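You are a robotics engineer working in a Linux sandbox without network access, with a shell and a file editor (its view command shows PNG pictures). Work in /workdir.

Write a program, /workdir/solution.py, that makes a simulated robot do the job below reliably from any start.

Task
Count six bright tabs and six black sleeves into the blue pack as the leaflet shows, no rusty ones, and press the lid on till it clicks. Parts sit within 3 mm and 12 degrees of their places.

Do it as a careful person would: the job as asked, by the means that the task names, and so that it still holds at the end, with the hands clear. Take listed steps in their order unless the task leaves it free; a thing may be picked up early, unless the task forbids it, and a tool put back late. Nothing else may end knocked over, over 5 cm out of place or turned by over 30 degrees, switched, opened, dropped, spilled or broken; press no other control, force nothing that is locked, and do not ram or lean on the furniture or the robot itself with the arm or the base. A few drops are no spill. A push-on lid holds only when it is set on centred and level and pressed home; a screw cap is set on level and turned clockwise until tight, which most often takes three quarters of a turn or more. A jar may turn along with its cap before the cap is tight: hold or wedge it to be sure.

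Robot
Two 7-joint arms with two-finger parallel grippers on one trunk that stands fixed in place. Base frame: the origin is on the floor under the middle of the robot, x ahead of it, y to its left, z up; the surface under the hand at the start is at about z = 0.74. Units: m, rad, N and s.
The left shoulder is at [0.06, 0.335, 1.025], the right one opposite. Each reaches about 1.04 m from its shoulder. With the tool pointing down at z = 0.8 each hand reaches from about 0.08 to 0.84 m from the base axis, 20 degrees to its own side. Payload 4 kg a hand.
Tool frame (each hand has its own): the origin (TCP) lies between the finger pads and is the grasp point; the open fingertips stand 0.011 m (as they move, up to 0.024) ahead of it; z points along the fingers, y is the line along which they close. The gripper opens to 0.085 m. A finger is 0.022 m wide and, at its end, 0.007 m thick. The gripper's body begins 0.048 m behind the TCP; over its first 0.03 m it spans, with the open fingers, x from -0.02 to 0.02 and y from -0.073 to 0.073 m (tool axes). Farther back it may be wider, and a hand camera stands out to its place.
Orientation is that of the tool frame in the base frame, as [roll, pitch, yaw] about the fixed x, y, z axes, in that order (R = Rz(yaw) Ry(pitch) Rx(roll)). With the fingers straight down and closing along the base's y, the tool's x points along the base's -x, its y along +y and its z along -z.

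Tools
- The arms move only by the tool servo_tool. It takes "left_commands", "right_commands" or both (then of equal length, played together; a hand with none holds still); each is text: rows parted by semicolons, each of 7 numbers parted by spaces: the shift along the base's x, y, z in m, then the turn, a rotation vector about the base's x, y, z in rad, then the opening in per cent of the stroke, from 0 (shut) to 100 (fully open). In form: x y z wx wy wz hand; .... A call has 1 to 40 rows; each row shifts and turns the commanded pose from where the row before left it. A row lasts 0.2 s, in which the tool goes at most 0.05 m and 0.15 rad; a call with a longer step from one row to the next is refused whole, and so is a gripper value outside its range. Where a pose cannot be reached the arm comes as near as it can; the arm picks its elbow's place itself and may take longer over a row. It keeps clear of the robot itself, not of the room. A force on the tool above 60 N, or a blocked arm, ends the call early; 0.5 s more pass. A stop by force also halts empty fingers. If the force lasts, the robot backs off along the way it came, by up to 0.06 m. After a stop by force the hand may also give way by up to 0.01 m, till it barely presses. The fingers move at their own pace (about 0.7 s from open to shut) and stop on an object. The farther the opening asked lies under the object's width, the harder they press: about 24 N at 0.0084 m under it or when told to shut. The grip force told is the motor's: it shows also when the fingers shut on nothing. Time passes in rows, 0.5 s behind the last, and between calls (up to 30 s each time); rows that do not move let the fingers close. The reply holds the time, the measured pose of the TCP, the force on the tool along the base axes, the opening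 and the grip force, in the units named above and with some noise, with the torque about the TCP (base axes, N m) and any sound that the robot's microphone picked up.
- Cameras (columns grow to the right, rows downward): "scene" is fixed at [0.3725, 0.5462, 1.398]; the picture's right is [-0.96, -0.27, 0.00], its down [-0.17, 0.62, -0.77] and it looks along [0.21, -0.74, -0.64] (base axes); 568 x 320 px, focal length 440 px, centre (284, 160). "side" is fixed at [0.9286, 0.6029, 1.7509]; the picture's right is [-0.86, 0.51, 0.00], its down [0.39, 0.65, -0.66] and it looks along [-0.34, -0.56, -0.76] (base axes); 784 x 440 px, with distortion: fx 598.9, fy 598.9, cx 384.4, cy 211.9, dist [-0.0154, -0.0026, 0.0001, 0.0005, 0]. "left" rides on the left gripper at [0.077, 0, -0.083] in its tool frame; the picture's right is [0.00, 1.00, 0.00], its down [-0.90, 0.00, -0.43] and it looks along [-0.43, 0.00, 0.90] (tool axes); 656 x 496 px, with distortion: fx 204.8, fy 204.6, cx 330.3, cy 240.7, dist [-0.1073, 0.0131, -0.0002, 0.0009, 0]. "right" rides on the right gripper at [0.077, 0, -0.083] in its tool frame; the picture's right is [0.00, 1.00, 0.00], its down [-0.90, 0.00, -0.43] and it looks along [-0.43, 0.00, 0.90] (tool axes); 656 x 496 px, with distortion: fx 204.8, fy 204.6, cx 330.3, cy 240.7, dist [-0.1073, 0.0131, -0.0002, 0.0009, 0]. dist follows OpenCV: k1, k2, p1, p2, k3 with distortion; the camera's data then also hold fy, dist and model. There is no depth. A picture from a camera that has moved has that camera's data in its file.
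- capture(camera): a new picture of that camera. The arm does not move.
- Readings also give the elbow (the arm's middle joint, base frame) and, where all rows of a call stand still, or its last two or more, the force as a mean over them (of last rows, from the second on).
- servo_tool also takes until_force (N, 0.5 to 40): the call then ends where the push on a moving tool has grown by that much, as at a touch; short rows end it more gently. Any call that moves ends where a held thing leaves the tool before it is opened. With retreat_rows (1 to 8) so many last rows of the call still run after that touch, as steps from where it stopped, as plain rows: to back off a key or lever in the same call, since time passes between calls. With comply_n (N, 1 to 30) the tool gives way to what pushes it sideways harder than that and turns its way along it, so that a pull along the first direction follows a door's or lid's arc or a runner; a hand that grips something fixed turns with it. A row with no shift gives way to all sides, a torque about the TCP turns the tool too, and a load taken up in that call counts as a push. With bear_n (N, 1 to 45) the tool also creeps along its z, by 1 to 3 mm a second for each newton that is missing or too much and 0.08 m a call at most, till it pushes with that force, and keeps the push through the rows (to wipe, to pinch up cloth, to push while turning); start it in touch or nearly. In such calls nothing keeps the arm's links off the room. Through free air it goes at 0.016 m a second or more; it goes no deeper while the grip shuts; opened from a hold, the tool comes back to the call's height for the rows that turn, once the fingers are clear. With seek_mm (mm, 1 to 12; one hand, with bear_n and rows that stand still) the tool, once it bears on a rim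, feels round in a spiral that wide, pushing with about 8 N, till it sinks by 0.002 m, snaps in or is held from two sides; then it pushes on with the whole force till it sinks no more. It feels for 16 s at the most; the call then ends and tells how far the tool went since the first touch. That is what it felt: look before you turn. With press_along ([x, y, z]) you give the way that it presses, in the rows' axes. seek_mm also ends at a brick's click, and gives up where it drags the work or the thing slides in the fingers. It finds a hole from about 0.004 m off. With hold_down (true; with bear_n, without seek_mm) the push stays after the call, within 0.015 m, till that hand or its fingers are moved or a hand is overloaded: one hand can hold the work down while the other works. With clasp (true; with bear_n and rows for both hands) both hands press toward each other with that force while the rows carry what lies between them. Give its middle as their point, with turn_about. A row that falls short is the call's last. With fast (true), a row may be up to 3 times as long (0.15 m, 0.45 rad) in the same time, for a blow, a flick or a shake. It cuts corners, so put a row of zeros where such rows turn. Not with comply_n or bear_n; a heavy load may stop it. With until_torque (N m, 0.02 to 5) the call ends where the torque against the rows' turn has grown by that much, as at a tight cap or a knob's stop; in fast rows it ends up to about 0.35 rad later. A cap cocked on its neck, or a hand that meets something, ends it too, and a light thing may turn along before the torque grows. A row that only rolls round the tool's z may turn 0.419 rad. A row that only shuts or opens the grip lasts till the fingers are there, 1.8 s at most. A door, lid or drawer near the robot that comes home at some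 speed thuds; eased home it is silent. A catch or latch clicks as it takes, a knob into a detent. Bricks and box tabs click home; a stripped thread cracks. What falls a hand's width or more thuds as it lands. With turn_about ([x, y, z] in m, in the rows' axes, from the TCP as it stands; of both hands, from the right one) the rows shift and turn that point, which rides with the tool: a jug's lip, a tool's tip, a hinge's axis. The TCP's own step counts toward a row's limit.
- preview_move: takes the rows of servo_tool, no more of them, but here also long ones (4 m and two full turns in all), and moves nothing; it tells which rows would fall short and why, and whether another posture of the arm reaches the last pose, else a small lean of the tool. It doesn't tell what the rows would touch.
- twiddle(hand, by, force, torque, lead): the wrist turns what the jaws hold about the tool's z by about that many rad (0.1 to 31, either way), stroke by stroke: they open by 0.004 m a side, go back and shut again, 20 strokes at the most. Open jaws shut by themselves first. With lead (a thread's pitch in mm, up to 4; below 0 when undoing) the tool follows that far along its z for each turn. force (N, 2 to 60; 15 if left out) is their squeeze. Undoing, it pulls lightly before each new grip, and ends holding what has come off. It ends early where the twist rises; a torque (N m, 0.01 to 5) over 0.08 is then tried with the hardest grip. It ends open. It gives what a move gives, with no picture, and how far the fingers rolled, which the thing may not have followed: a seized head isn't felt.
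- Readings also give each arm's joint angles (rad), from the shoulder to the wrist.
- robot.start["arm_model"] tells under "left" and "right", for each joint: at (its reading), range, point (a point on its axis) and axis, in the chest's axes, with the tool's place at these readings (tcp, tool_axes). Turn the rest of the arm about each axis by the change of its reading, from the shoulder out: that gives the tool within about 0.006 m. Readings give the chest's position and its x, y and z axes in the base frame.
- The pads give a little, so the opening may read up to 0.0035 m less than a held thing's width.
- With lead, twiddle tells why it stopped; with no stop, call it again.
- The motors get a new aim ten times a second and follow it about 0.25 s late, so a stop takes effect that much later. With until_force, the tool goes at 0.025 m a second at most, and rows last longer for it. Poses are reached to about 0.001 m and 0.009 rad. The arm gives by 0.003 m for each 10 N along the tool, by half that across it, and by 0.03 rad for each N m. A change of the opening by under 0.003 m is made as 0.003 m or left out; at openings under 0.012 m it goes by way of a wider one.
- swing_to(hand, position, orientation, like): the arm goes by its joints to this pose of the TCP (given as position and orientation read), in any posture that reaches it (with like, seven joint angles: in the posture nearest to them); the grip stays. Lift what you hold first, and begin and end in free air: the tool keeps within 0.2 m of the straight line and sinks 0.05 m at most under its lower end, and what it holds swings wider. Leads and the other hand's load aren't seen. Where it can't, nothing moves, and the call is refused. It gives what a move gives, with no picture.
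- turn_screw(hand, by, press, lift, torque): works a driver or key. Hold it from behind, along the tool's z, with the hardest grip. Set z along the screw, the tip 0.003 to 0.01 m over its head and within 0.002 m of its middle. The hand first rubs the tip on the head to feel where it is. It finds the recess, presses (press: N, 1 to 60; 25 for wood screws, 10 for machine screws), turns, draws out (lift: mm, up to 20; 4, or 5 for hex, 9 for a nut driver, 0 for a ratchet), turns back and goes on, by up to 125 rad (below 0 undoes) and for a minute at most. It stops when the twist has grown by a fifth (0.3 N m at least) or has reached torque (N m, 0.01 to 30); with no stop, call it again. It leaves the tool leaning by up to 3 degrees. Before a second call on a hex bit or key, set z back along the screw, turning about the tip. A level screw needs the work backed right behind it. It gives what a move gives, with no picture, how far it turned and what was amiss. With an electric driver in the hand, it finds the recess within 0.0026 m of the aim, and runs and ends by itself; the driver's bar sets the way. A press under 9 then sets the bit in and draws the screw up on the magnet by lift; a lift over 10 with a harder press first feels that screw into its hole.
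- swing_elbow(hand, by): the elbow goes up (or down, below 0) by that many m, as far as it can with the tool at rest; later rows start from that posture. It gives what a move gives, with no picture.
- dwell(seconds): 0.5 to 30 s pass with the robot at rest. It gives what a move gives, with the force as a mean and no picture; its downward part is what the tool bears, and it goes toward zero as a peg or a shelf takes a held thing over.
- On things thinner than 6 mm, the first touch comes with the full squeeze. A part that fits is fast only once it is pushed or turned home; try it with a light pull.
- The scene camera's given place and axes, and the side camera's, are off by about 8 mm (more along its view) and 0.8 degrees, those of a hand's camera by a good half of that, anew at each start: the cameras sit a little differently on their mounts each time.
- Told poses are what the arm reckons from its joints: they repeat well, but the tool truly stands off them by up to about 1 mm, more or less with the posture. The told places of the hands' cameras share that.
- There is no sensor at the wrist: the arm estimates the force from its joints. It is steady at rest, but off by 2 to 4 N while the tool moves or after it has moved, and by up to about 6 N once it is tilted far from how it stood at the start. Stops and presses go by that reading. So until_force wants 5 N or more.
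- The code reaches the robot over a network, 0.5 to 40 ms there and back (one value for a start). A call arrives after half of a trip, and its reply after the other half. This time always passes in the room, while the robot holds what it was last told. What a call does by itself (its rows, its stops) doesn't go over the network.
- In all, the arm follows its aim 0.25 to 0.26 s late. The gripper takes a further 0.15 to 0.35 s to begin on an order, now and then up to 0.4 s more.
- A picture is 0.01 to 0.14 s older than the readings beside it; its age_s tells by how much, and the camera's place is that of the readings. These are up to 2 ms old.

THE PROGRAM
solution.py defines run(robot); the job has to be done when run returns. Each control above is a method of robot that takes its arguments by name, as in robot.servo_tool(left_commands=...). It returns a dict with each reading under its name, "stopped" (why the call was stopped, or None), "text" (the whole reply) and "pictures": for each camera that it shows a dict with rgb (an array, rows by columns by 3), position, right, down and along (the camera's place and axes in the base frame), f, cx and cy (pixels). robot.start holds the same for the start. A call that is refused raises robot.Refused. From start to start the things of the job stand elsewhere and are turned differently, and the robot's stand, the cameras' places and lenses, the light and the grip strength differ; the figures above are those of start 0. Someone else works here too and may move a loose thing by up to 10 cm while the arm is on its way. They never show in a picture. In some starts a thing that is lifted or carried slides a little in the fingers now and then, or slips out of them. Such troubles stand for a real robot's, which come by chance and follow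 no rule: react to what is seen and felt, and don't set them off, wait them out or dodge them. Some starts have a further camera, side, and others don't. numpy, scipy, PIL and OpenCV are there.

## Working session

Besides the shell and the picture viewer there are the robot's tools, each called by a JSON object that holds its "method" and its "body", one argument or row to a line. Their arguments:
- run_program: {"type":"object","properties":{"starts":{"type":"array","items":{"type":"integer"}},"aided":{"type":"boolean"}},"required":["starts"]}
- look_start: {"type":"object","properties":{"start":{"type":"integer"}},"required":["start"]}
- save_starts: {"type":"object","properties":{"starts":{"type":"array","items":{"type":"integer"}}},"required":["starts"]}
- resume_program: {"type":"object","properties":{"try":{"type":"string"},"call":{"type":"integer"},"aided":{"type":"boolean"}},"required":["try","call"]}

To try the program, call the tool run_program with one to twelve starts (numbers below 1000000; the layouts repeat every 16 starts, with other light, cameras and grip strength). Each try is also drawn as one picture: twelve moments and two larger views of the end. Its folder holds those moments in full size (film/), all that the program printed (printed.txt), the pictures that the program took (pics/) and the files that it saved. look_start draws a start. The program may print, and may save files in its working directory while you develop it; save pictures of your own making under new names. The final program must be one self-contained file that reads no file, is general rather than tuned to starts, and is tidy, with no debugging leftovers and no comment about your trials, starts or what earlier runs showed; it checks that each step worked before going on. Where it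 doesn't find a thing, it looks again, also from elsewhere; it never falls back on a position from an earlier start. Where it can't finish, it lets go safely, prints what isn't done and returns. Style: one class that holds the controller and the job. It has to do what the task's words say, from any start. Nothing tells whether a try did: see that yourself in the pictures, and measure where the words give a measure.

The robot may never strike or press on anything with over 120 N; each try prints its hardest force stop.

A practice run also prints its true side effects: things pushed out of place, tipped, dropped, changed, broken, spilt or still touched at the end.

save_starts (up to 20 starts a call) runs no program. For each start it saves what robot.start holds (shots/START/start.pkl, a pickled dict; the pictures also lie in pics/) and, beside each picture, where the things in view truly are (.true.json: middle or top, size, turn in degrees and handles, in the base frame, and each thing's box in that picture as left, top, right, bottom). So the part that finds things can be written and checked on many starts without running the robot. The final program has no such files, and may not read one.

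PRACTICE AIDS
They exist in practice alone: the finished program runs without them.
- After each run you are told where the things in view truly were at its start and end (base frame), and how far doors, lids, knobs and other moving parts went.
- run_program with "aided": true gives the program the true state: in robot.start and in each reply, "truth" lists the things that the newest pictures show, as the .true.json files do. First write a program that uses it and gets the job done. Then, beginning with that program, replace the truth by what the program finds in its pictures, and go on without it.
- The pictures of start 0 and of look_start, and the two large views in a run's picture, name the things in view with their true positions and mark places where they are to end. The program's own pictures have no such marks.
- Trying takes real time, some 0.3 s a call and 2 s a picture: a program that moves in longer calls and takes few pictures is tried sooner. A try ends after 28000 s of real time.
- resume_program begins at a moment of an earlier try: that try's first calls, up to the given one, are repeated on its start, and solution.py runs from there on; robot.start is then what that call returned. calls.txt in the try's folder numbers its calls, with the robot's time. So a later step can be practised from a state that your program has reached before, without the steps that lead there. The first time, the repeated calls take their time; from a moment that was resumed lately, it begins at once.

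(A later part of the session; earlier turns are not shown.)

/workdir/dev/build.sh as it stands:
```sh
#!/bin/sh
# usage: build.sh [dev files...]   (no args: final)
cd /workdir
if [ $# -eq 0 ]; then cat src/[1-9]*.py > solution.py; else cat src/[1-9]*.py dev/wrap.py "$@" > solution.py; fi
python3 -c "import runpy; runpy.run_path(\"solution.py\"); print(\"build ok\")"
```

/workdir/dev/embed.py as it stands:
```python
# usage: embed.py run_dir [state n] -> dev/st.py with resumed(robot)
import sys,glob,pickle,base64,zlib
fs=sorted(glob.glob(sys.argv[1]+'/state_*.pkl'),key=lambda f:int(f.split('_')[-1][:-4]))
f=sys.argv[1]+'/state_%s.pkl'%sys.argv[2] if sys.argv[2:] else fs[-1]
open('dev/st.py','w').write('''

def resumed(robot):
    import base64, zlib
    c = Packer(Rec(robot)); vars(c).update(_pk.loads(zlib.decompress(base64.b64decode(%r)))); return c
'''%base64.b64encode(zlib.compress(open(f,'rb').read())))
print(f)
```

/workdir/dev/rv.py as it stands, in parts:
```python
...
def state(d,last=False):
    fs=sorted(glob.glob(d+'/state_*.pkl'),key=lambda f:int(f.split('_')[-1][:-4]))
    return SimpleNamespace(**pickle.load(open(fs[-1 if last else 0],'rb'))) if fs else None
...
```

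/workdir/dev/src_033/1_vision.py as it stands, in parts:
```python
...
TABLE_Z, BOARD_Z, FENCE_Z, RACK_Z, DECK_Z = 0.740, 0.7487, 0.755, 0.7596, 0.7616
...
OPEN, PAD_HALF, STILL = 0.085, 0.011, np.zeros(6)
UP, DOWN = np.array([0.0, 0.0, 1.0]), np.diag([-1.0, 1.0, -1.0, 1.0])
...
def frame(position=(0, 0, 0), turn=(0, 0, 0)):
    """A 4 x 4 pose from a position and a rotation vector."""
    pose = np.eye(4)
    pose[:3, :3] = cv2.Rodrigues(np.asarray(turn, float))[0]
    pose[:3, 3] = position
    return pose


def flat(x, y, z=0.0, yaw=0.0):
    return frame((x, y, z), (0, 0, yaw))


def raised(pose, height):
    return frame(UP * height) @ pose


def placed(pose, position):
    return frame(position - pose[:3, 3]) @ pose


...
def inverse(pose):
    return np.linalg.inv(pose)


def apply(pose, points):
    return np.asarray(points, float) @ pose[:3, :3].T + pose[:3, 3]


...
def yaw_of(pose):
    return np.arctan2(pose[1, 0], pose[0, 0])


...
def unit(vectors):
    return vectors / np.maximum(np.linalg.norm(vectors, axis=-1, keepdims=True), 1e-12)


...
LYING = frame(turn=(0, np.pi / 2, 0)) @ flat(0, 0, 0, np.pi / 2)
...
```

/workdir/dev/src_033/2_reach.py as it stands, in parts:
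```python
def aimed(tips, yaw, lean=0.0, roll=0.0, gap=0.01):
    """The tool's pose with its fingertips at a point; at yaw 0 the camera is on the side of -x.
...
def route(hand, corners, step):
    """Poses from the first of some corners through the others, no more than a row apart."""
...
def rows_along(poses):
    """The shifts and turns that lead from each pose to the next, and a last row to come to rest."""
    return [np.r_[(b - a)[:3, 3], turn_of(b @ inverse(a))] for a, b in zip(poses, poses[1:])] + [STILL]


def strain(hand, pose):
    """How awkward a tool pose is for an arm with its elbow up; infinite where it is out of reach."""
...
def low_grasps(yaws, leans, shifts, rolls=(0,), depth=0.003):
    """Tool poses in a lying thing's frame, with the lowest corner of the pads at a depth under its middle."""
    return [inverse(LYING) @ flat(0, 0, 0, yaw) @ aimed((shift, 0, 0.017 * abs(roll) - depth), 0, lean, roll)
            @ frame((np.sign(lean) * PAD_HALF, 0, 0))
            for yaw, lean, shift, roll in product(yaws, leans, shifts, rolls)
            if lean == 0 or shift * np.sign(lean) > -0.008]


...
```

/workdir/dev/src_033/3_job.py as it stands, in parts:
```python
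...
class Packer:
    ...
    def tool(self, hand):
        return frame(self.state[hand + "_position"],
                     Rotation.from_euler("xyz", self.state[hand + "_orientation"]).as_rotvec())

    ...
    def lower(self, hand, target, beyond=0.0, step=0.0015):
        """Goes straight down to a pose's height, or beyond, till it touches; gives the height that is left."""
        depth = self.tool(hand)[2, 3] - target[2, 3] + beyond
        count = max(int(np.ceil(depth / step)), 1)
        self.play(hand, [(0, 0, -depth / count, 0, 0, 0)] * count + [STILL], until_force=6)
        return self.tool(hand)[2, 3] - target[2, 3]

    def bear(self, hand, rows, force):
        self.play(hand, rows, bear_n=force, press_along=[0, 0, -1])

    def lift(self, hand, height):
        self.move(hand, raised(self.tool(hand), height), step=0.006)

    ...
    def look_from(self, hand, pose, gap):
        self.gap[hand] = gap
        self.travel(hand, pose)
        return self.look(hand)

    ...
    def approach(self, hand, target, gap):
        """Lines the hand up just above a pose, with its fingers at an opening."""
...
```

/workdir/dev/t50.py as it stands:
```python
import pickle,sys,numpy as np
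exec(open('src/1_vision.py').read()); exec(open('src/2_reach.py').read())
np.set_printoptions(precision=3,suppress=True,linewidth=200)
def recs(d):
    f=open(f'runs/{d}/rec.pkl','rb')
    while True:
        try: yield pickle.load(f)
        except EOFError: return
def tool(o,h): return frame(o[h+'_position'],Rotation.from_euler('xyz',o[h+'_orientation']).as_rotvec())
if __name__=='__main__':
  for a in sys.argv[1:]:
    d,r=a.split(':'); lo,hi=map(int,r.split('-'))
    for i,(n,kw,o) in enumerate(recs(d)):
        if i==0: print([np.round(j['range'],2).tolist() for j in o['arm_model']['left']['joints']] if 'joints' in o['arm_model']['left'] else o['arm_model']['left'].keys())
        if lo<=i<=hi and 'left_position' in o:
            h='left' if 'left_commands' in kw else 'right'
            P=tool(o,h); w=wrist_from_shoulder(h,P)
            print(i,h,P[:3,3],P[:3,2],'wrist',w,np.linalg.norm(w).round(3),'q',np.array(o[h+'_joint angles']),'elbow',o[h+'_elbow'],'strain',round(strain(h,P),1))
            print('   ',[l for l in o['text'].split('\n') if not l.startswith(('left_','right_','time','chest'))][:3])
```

```bash
cd /workdir && sed -n '424,434p' runs/034_start80/log.txt | cut -c1-220; sed -n '271,281p' runs/034_start77/log.txt | cut -c1-220;  sed -n '125,134p;516,525p' runs/034_start79/log.txt | cut -c1-220; python3 dev/t50.py 034_start78:162-168 | cut -c1-260
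```

```text
= flat (104.2,-64.4,749.2,y2 L1.00 s0.34) (104.5,-63.6,749,y272,t90)
> slide right n54 to (-19.9,-107.5,749.2,y-90 L1.00 s0.00)
  #307 servo r t=585.9 [0.5661, -0.183, 0.8048] F [-0.7, -1.4, 0.3] gap 0.0048 0.2   
  #308 servo r t=586.8 [0.5663, -0.1827, 0.7954] F [-1.3, -2.3, 0.2] gap 0.0048 0.1   
  #309 servo r t=590.5 [0.5667, -0.1828, 0.7747] F [-0.7, -3.4, 1.8] gap 0.0048 0.1 {'until_force': 6}  
= left -0.3
  #310 servo r t=599.1 [0.55, -0.1229, 0.7743] F [-0.3, -15.1, 7.0] gap 0.0067 3.6 {'bear_n': 6, 'press_along': [0, 0, -1]}  
  #311 servo r t=603.2 [0.5344, -0.0625, 0.7745] F [0.0, -9.9, 6.4] gap 0.0064 1.1 {'bear_n': 6, 'press_along': [0, 0, -1]}  
  #312 servo r t=605.1 [0.5316, -0.0552, 0.8076] F [-0.1, -3.7, 2.5] gap 0.0048 0.1   
  #313 servo r t=606.3 [0.5343, -0.062, 0.8088] F [-0.8, -2.4, 1.0] gap 0.0048 0.0   
> step
= flat (93.6,-22.4,749.2,y90 L1.00 s0.34) (92.9,-22.8,749,y-3,t90)
> slide right n50 to (55.6,-107.5,749.2,y-90 L1.00 s0.00)
  #213 servo r t=302.7 [0.6559, -0.1012, 0.8051] F [-0.2, 1.5, -0.9] gap 0.0056 0.0   
  #214 servo r t=303.8 [0.6564, -0.1013, 0.7952] F [-0.1, 1.2, -1.6] gap 0.0056 0.1   
  #215 servo r t=307.5 [0.6558, -0.1017, 0.7753] F [-0.9, 1.1, 1.6] gap 0.0056 0.1 {'until_force': 6}  
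= left 0.3
  #216 servo r t=316.0 [0.5987, -0.1025, 0.7736] F [-1.2, -1.6, 6.8] gap 0.0045 0.1 {'bear_n': 6, 'press_along': [0, 0, -1]}  
  #217 servo r t=319.3 [0.5678, -0.066, 0.7735] F [4.1, -1.2, 4.7] gap 0.0056 1.1 {'bear_n': 6, 'press_along': [0, 0, -1]}  
  #218 servo r t=321.2 [0.5635, -0.0657, 0.8041] F [-0.9, 0.6, -0.4] gap 0.0056 0.0   
  #219 servo r t=322.3 [0.5676, -0.0658, 0.8078] F [0.4, 0.5, -0.1] gap 0.0056 0.1   
> step
= flat (100.6,-20.6,749.2,y162 L1.00 s0.32) (100.8,-20.2,749,y71,t90)
> slide right n16 to (101.0,-80.0,749.2,y162 L1.00 s0.00)
  #96 servo r t=149.0 [0.5896, -0.1917, 0.8051] F [0.2, -1.5, 1.2] gap 0.0043 0.0   
  #97 servo r t=150.1 [0.5896, -0.1919, 0.795] F [-0.6, -3.2, 1.9] gap 0.0043 0.0   
  #98 servo r t=153.6 [0.5897, -0.1911, 0.7749] F [-1.7, 0.9, 2.3] gap 0.004 0.0 {'until_force': 6}  
= left -0.1
  #99 servo r t=158.1 [0.5364, -0.1939, 0.773] F [2.8, -1.2, 5.7] gap 0.004 0.0 {'bear_n': 6, 'press_along': [0, 0, -1]}  
  #100 servo r t=160.0 [0.5325, -0.1919, 0.8049] F [-1.6, -1.3, -0.4] gap 0.0043 0.2   
  #101 servo r t=160.9 [0.5369, -0.1933, 0.8078] F [-1.3, -0.6, 1.0] gap 0.0043 0.1   
> step
= flat (70.2,-85.1,749.2,y-154 L1.00 s0.36) (68.3,-83.5,749,y115,t90)
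> slide right n34 to (4.0,-107.5,749.2,y-90 L1.00 s0.00)
  #387 servo r t=666.0 [0.5285, -0.1614, 0.8044] F [-0.1, -2.7, 0.7] gap 0.0043 0.2   
  #388 servo r t=666.9 [0.5282, -0.1604, 0.7952] F [0.1, -1.0, 0.5] gap 0.0043 0.1   
  #389 servo r t=667.8 [0.5288, -0.1612, 0.7956] F [-1.3, -0.3, -0.3] gap 0.0043 0.0   
  #390 servo r t=668.7 [0.528, -0.1617, 0.7955] F [-0.9, 0.5, -1.1] gap 0.0043 0.1   
  #391 servo r t=669.6 [0.5273, -0.1608, 0.7955] F [-0.7, -0.3, -0.8] gap 0.0043 0.1   
  #392 servo r t=673.3 [0.5276, -0.1609, 0.7743] F [-0.7, -1.2, 2.1] gap 0.0043 0.0 {'until_force': 6}  
= left -0.7
  #393 servo r t=681.4 [0.5077, -0.0942, 0.7731] F [0.7, -2.0, 5.1] gap 0.0043 0.4 {'bear_n': 6, 'press_along': [0, 0, -1]}  
dict_keys(['at', 'range', 'point', 'axis', 'slides', 'tcp', 'tool_axes'])
162 left [ 0.573 -0.049  0.821] [ 0.844 -0.036 -0.534] wrist [ 0.252 -0.373 -0.038] 0.452 q [ 1.642  1.274  1.131  1.888 -2.519  0.168  1.215] elbow [0.0401, -0.0739, 1.1422] strain 3.9
    ["left joints allow a turn about the tool's z of: [2.967, -4.887]"]
163 left [ 0.574 -0.05   0.831] [ 0.713 -0.03  -0.7  ] wrist [ 0.293 -0.376  0.023] 0.477 q [ 1.311  0.899  0.651  1.787 -1.995 -0.143  1.698] elbow [0.1521, 0.011, 1.2841] strain 1.6
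    ["left joints allow a turn about the tool's z of: [1.571, -5.76]"]
164 left [ 0.574 -0.05   0.831] [ 0.461 -0.018 -0.887] wrist [ 0.371 -0.38   0.081] 0.537 q [ 0.41   0.913 -0.682  1.52  -1.878 -0.887  3.061] elbow [0.366, 0.2049, 1.285] strain 0.5
    ["left joints allow a turn about the tool's z of: [0.0, -6.283]"]
165 left [ 0.575 -0.049  0.831] [ 0.454 -0.014 -0.891] wrist [ 0.374 -0.38   0.082] 0.539 q [ 0.3    1.019 -0.935  1.506 -1.714 -1.068  3.06 ] elbow [0.4019, 0.2329, 1.2501] strain 0.5
    ['left hand out of reach, approached as far as the arm can: row 1 (row 1: joint 7 at its end (1 is at the shoulder); short by 0.0 m and 0.07 rad)', "left joints allow a turn about the tool's z of: [0.0, -6.283]"]
166 left [ 0.574 -0.049  0.831] [ 0.448 -0.014 -0.894] wrist [ 0.376 -0.379  0.083] 0.54 q [ 0.223  1.143 -1.168  1.499 -1.566 -1.251  3.063] elbow [0.4329, 0.255, 1.2052] strain 0.5
    ['left hand out of reach, approached as far as the arm can: row 1 (row 1: joint 7 at its end (1 is at the shoulder); short by 0.001 m and 0.087 rad)', "left joints allow a turn about the tool's z of: [0.0, -6.109]"]
167 left [ 0.574 -0.049  0.831] [ 0.448 -0.014 -0.894] wrist [ 0.376 -0.38   0.082] 0.54 q [ 0.225  1.141 -1.166  1.499 -1.566 -1.251  3.061] elbow [0.433, 0.254, 1.205] strain 0.5
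    ['left hand out of reach, approached as far as the arm can: row 1 (row 1: joint 7 at its end (1 is at the shoulder); short by 0.001 m and 0.105 rad)', "left joints allow a turn about the tool's z of: [0.0, -6.109]"]
168 left [ 0.564 -0.032  0.841] [ 0.432 -0.017 -0.902] wrist [ 0.371 -0.361  0.095] 0.526 q [ 0.166  1.145 -1.244  1.555 -1.557 -1.297  3.06 ] elbow [0.437, 0.2769, 1.204] strain 0.5
    ['left hand out of reach, approached as far as the arm can: row 2 (row 2: joint 7 at its end (1 is at the shoulder); short by 0.011 m and 0.017 rad)', "left joints allow a turn about the tool's z of: [0.0, -6.109]"]
```

```bash
cd /workdir; ls runs/034_start79/state_* | sed 's/.*state_//' | sort -n | tr '\n' ' '; cat > dev/exp11.py <<'E'


def run(robot):
    c = resumed(robot); h = 'right'; c.gap[h] = OPEN
    def true_tab(prev):
        c.look_from(h, raised(flat(*prev[:3, 3]) @ DOWN, .06), .05); t = min((t for t in c.robot.truth if 'bright' in t['name']), key=lambda t: np.linalg.norm(t['centre'] - prev[:3, 3]))
        return flat(*t['centre'][:2], BOARD_Z + .0005, np.radians(t['yaw'] + 90)) @ LYING
    P = true_tab(c.fallen_tab.pose)
    for mode, F, k, gap, step in [('top', 6, 0, .005, .004), ('top', 6, 1, .005, .004), ('top', 3, 0, .005, .004), ('top', 3, 1, .005, .004), ('top', 12, 0, .005, .004), ('top', 12, 1, .005, .004),
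                                  ('top', 6, 0, 0, .004), ('top', 6, 1, 0, .004), ('top', 6, 0, .005, .0015), ('top', 6, 1, .005, .0015), ('top', 6, 1, .012, .004), ('top', 6, 1, .005, .01),
                                  ('push', 3, 0, 0, .004), ('push', 3, 1, 0, .004), ('push', 6, 0, 0, .004), ('push', 6, 1, 0, .004)]:
        u = apply(inverse(c.board), P[:3, 3])[0]
        G = placed(P, apply(c.board, (u - .04 if u > .04 else u + .04, -.09, BOARD_Z + .0005))); way = (G - P)[:3, 3]
        if mode == 'top':
            hold = min(low_grasps([k * np.pi / 2, k * np.pi / 2 + np.pi], [0], [0], depth=-0.001), key=lambda x: strain(h, P @ x))
            poses = route(h, [P @ hold, G @ hold], step)
        else:
            A = min((aimed(P[:3, 3] - unit(way) * .027, np.arctan2(way[1], way[0]) + k * np.pi / 2 + j * np.pi) for j in (0, 1)), key=lambda x: strain(h, x))
            poses = route(h, [A, frame(way) @ A], step)
        c.approach(h, poses[0], gap); left = c.lower(h, poses[0], beyond=.001)
        c.bear(h, [STILL] * 4 + rows_along(poses), F)
        e = (c.tool(h) - poses[-1])[:3, 3] * 1000; f = c.state[h + '_force']
        c.lift(h, .03); Q = true_tab(G); pk = [t['centre'] for t in c.robot.truth if 'blue' in t['name']]
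        print(mode, F, k, gap, step, 'e', e.round(1), 'F', f, 'moved %.2f' % ((Q - P)[:3, 3] @ way / (way @ way)), 'yaw %.0f>%.0f' % tuple(np.degrees(yaw_of(inverse(c.board) @ X @ inverse(LYING))) for X in (P, Q)), np.round(pk, 3).tolist()); P = Q
E
python3 dev/embed.py runs/034_start79 377; grep -n '#37[5-9]\|#38[0-3]' runs/034_start79/log.txt | cut -c1-60
```

```text
43.pkl 50.pkl 87.pkl 101.pkl 109.pkl 144.pkl 160.pkl 168.pkl 203.pkl 218.pkl 226.pkl 261.pkl 277.pkl 285.pkl 320.pkl 335.pkl 343.pkl 378.pkl 395.pkl 403.pkl 438.pkl 452.pkl 460.pkl 495.pkl 509.pkl 523.pkl 537.pkl 551.pkl 565.pkl 579.pkl 593.pkl 626.pkl 633.pkl 500:  #375 servo r t=638.3 [0.6891, -0.2323, 0.8596] F [-1.7
501:  #376 capture right 
502:  #377 servo r t=640.8 [0.6891, -0.2321, 0.8397] F [-0.5
503:  #378 capture right 
508:  #379 servo r t=649.3 [0.5281, -0.161, 0.8203] F [-1.3,
509:  #380 capture right 
510:  #381 servo r t=652.1 [0.5289, -0.1597, 0.8202] F [-0.3
511:  #382 capture right 
512:  #383 servo r t=654.9 [0.5289, -0.1607, 0.8203] F [-2.0Traceback (most recent call last):
  File "/workdir/dev/embed.py", line 10, in <module>
    '''%base64.b64encode(zlib.compress(open(f,'rb').read())))
                                       ~~~~^^^^^^^^
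FileNotFoundError: [Errno 2] No such file or directory: 'runs/034_start79/state_377.pkl'
```

```bash
cd /workdir && python3 dev/embed.py runs/034_start79 378 && sh dev/build.sh dev/st.py dev/exp11.py
```

```text
runs/034_start79/state_378.pkl
build ok
```

{"method": "resume_program", "body": {
  "try": "034_start79",
  "call": 378,
  "aided": true
}}

```text
start 79: the program ran to its end; ended at 972 s after 135 calls; force stops 0; side effects: none; picture: runs/035_start79/film.png
truly, at the start (base frame, m): bright steel tab middle [0.582, 0.148, 0.764], turned -90.0 degrees; black plastic sleeve middle [0.656, 0.191, 0.75], turned 158.0 degrees; black plastic sleeve middle [0.541, 0.003, 0.759], turned -5.0 degrees; black plastic sleeve middle [0.676, -0.081, 0.759], turned 92.0 degrees; black plastic sleeve middle [0.581, -0.373, 0.744], turned -155.0 degrees; black plastic sleeve middle [0.481, -0.135, 0.75], turned 153.0 degrees; black plastic sleeve middle [0.74, 0.012, 0.75], turned -20.0 degrees; clear pack lid middle [0.705, -0.21, 0.765], turned -113.0 degrees; blue pack middle [0.585, -0.091, 0.755], turned -90.0 degrees; counting work board middle [0.615, -0.091, 0.75], turned -90.0 degrees
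truly, at the end (base frame, m): bright steel tab middle [0.582, 0.148, 0.764], turned -90.0 degrees; black plastic sleeve middle [0.656, 0.191, 0.75], turned 158.0 degrees; bright steel tab middle [0.581, 0.04, 0.764], turned -90.0 degrees; black plastic sleeve middle [0.541, 0.003, 0.759], turned -5.0 degrees; bright steel tab middle [0.632, 0.094, 0.764], turned -90.0 degrees; black plastic sleeve middle [0.676, -0.081, 0.759], turned 92.0 degrees; black plastic sleeve middle [0.581, -0.373, 0.744], turned -155.0 degrees; bright steel tab middle [0.524, -0.139, 0.749], turned 6.0 degrees; bright steel tab middle [0.578, -0.294, 0.764], turned -90.0 degrees; black plastic sleeve middle [0.481, -0.135, 0.75], turned 153.0 degrees; black plastic sleeve middle [0.74, 0.012, 0.75], turned -20.0 degrees; bright steel tab middle [0.628, -0.312, 0.764], turned -90.0 degrees; clear pack lid middle [0.705, -0.21, 0.765], turned -113.0 degrees; blue pack middle [0.585, -0.09, 0.755], turned -91.0 degrees; counting work board middle [0.615, -0.091, 0.75], turned -90.0 degrees; rusty reject tab middle [0.582, 0.076, 0.764], turned -90.0 degrees
top 6 0 0.005 0.004 e [ 1.6 -2.3 -1.8] F [-1.0, -3.8, 5.4] moved 0.40 yaw -155>-155 [[0.585, -0.09, 0.755]]
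top 6 1 0.005 0.004 e [ 1.5 -2.4 -1.5] F [-0.7, -3.0, 7.1] moved 0.77 yaw -155>-155 [[0.585, -0.09, 0.755]]
top 3 0 0.005 0.004 e [ 0.6  0.2 -1.5] F [-1.8, 0.0, 1.9] moved 0.65 yaw -155>-156 [[0.585, -0.09, 0.755]]
top 3 1 0.005 0.004 e [-0.5 -0.7 -1.3] F [-1.2, -2.5, 2.1] moved 0.77 yaw -156>-156 [[0.585, -0.09, 0.755]]
top 12 0 0.005 0.004 e [ 0.2  7.6 -2.4] F [-1.9, 8.0, 10.7] moved 0.05 yaw -156>-156 [[0.585, -0.09, 0.755]]
top 12 1 0.005 0.004 e [ 2.   5.2 -2. ] F [-0.6, 5.7, 10.8] moved 0.58 yaw -156>-158 [[0.585, -0.09, 0.755]]
top 6 0 0 0.004 e [ 1.3 -1.6 -2.2] F [-0.5, -5.3, 4.1] moved 0.60 yaw -158>-158 [[0.585, -0.09, 0.755]]
top 6 1 0 0.004 e [ 1.5  3.3 -2. ] F [-0.9, 1.7, 6.4] moved 0.75 yaw -158>-158 [[0.585, -0.09, 0.755]]
top 6 0 0.005 0.0015 e [ 1.6 -2.1 -2.3] F [-2.2, -4.9, 6.4] moved 0.25 yaw -158>-158 [[0.585, -0.09, 0.755]]
top 6 1 0.005 0.0015 e [ 1.   1.8 -2. ] F [-1.3, 3.0, 5.9] moved 0.45 yaw -158>-158 [[0.585, -0.09, 0.755]]
top 6 1 0.012 0.004 e [ 1.5 -1.1 -1.5] F [-0.9, -3.8, 6.7] moved 0.68 yaw -158>-158 [[0.585, -0.09, 0.755]]
top 6 1 0.005 0.01 e [ 2.2  1.6 -1.8] F [-0.2, 2.9, 5.0] moved 0.70 yaw -158>-158 [[0.585, -0.09, 0.755]]
push 3 0 0 0.004 e [ 1.1 -0.6 -1.6] F [-1.1, -6.3, 5.2] moved 0.97 yaw -158>-165 [[0.585, -0.09, 0.755]]
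push 3 1 0 0.004 e [ 0.6  0.2 -1.5] F [-0.2, 2.1, 3.4] moved 0.80 yaw -165>-165 [[0.585, -0.09, 0.755]]
push 6 0 0 0.004 e [ 1.4 -0.7 -0.8] F [-1.5, -5.1, 5.5] moved 0.78 yaw -165>-174 [[0.585, -0.09, 0.755]]
push 6 1 0 0.004 e [ 1.3  2.  -1.6] F [-2.7, 1.9, 5.2] moved 0.75 yaw -174>-174 [[0.585, -0.09, 0.755]]
```

```bash
cd /workdir && cut -c1-230 dev/exp4.py | head -30; echo ------; cut -c1-230 dev/exp5.py | head -30; for r in 00[5-9] 01[3-9]; do for d in runs/${r}_*; do [ -f $d/printed.txt ] && grep -l -i "gap\|pinch" $d/printed.txt; done; done 2>/dev/null | head
```

```text
def run(robot):
    c = Packer(Rec(robot)); rng = np.random.default_rng(int(abs(robot.start['left_position'][0]) * 1e4))
    c.find_board(); c.take_stock([view for hand in SIDE for view in c.calibrate_camera(hand)])
    ins = Packer.insert
    def drop(c, way, thing, depth):
        h = way.hand; c.lift(h, 0.02)
        a = c.tool(h); a = raised(a, .83 - a[2, 3]); b = way.goal @ way.hold; b = raised(b, .83 - b[2, 3])
        poses = [c.tool(h)] + path(h, c.tool(h), a, .035); n0 = len(poses) - 1; poses += path(h, a, b, .035)
        rows = [np.r_[(q - p)[:3, 3], turn_of(q @ inverse(p))] for p, q in zip(poses, poses[1:])][:38]
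        k = rng.integers(n0 if thing.half[1] < .002 else (n0 + len(rows)) // 2, len(rows))
        rows = (rows + [np.zeros(6)] * 2)[:k + 3]; c.gap[h] = .016
        c.state = c.robot.servo_tool(**{h + '_commands': ';'.join(' '.join('%.5f' % x for x in (*r, 0 if i < k else 19)) for i, r in enumerate(rows))})
        LOG('= dropped', k, len(poses)); raise RuntimeError('dropped')
    for i in rng.permutation([0, 0, 1, 1, 1, 1]):
        Packer.insert = drop if i else ins
        try: c.pack_tab()
        except RuntimeError as e: pass
    LOG('> after')
    seen = {}
    for h in sorted(SIDE, key=lambda hand: hand != c.working):
        for stop in SURVEY:
            c.tour(h, [stop]); seen.update({tuple(t['centre']): t for t in c.robot.truth if 'bright' in t['name']})
    for t in seen.values():
        u, v, z = apply(inverse(c.board), t['centre'])
        if t['tilt'] > 12:
            LOG('> fallen', '(%.0f,%.0f,%.0f,y%d,t%d)' % (u * 1e3, v * 1e3, z * 1e3, t['yaw'] - np.degrees(yaw_of(c.board)), t['tilt']), t)
            h = 'left' if u < 0 else 'right'
            for tw in (.3, 1.57, 2.8):
------


def run(robot):
    c = resumed(robot); h = 'right'
    def where(p, tag):
        c.grip(h, .04)
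        c.travel(h, within_reach(h, aimed((p[0] + .02, p[1], .80), -.3))); c.look(h)
        t = min([t for t in c.robot.truth if 'bright' in t['name']], key=lambda t: np.linalg.norm(np.subtract(t['centre'], p)))
        print(tag, apply(inverse(c.board), t['centre']) * 1000, round(t['yaw'] - np.degrees(yaw_of(c.board))), t['tilt'])
        return np.array(t['centre']), np.radians(t['yaw'])
    p, yaw = where([0.677, -0.103, 0.749], 'start')
    def drag(p, yaw, q, turn, **kw):
        a = aimed((p[0], p[1], BOARD_Z + .001), yaw, gap=0); b = aimed((q[0], q[1], BOARD_Z + .001), yaw + turn, gap=0)
        c.gap[h] = 0; c.travel(h, raised(a, .015)); left = c.lower(h, a, beyond=.002); f = c.state[h + '_force']
        poses = [a] + path(h, a, b, .005)
        c.play(h, [np.r_[(n - m)[:3, 3], turn_of(n @ inverse(m))] for m, n in zip(poses, poses[1:])] + [np.zeros(6)], **kw)
        print(' left', round(left, 4), f, c.state[h + '_force'], c.state['stopped'], round(c.tool(h)[2, 3] - a[2, 3], 4)); c.lift(h, .02)
    q = apply(c.board, (.098, -.08, .749)); drag(p, yaw + np.pi / 2, q, 0); p, yaw = where(q, 'drag1')
    q = apply(c.board, (.07, -.087, .749)); drag(p, yaw + np.pi / 2, q, -.6); p, yaw = where(q, 'drag2')
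    for lean, beyond in ((0, .002), (0, .004), (.5, .002)):
        a = aimed((p[0], p[1], BOARD_Z), yaw + np.pi / 2, lean) @ frame((np.sign(lean) * PAD_HALF, 0, 0))
        c.gap[h] = .018; c.travel(h, raised(a, .015)); left = c.lower(h, a, beyond=beyond); f = c.state[h + '_force']
        if beyond > .003: c.play(h, [(0, 0, -.002, 0, 0, 0)])
        c.grip(h, .006); g = c.state[h + '_finger_gap'], c.state[h + '_grasp_force'], c.state[h + '_force']
        try: c.lift(h, .02)
        except RuntimeError as e: print(e)
        print('pinch', lean, round(left, 4), f, g, c.state[h + '_finger_gap'], c.state[h + '_grasp_force'])
        c.lower(h, raised(a, .002)); c.grip(h, .018); c.lift(h, .03); p, yaw = where(p, 'after')
runs/013_start5/printed.txt
```

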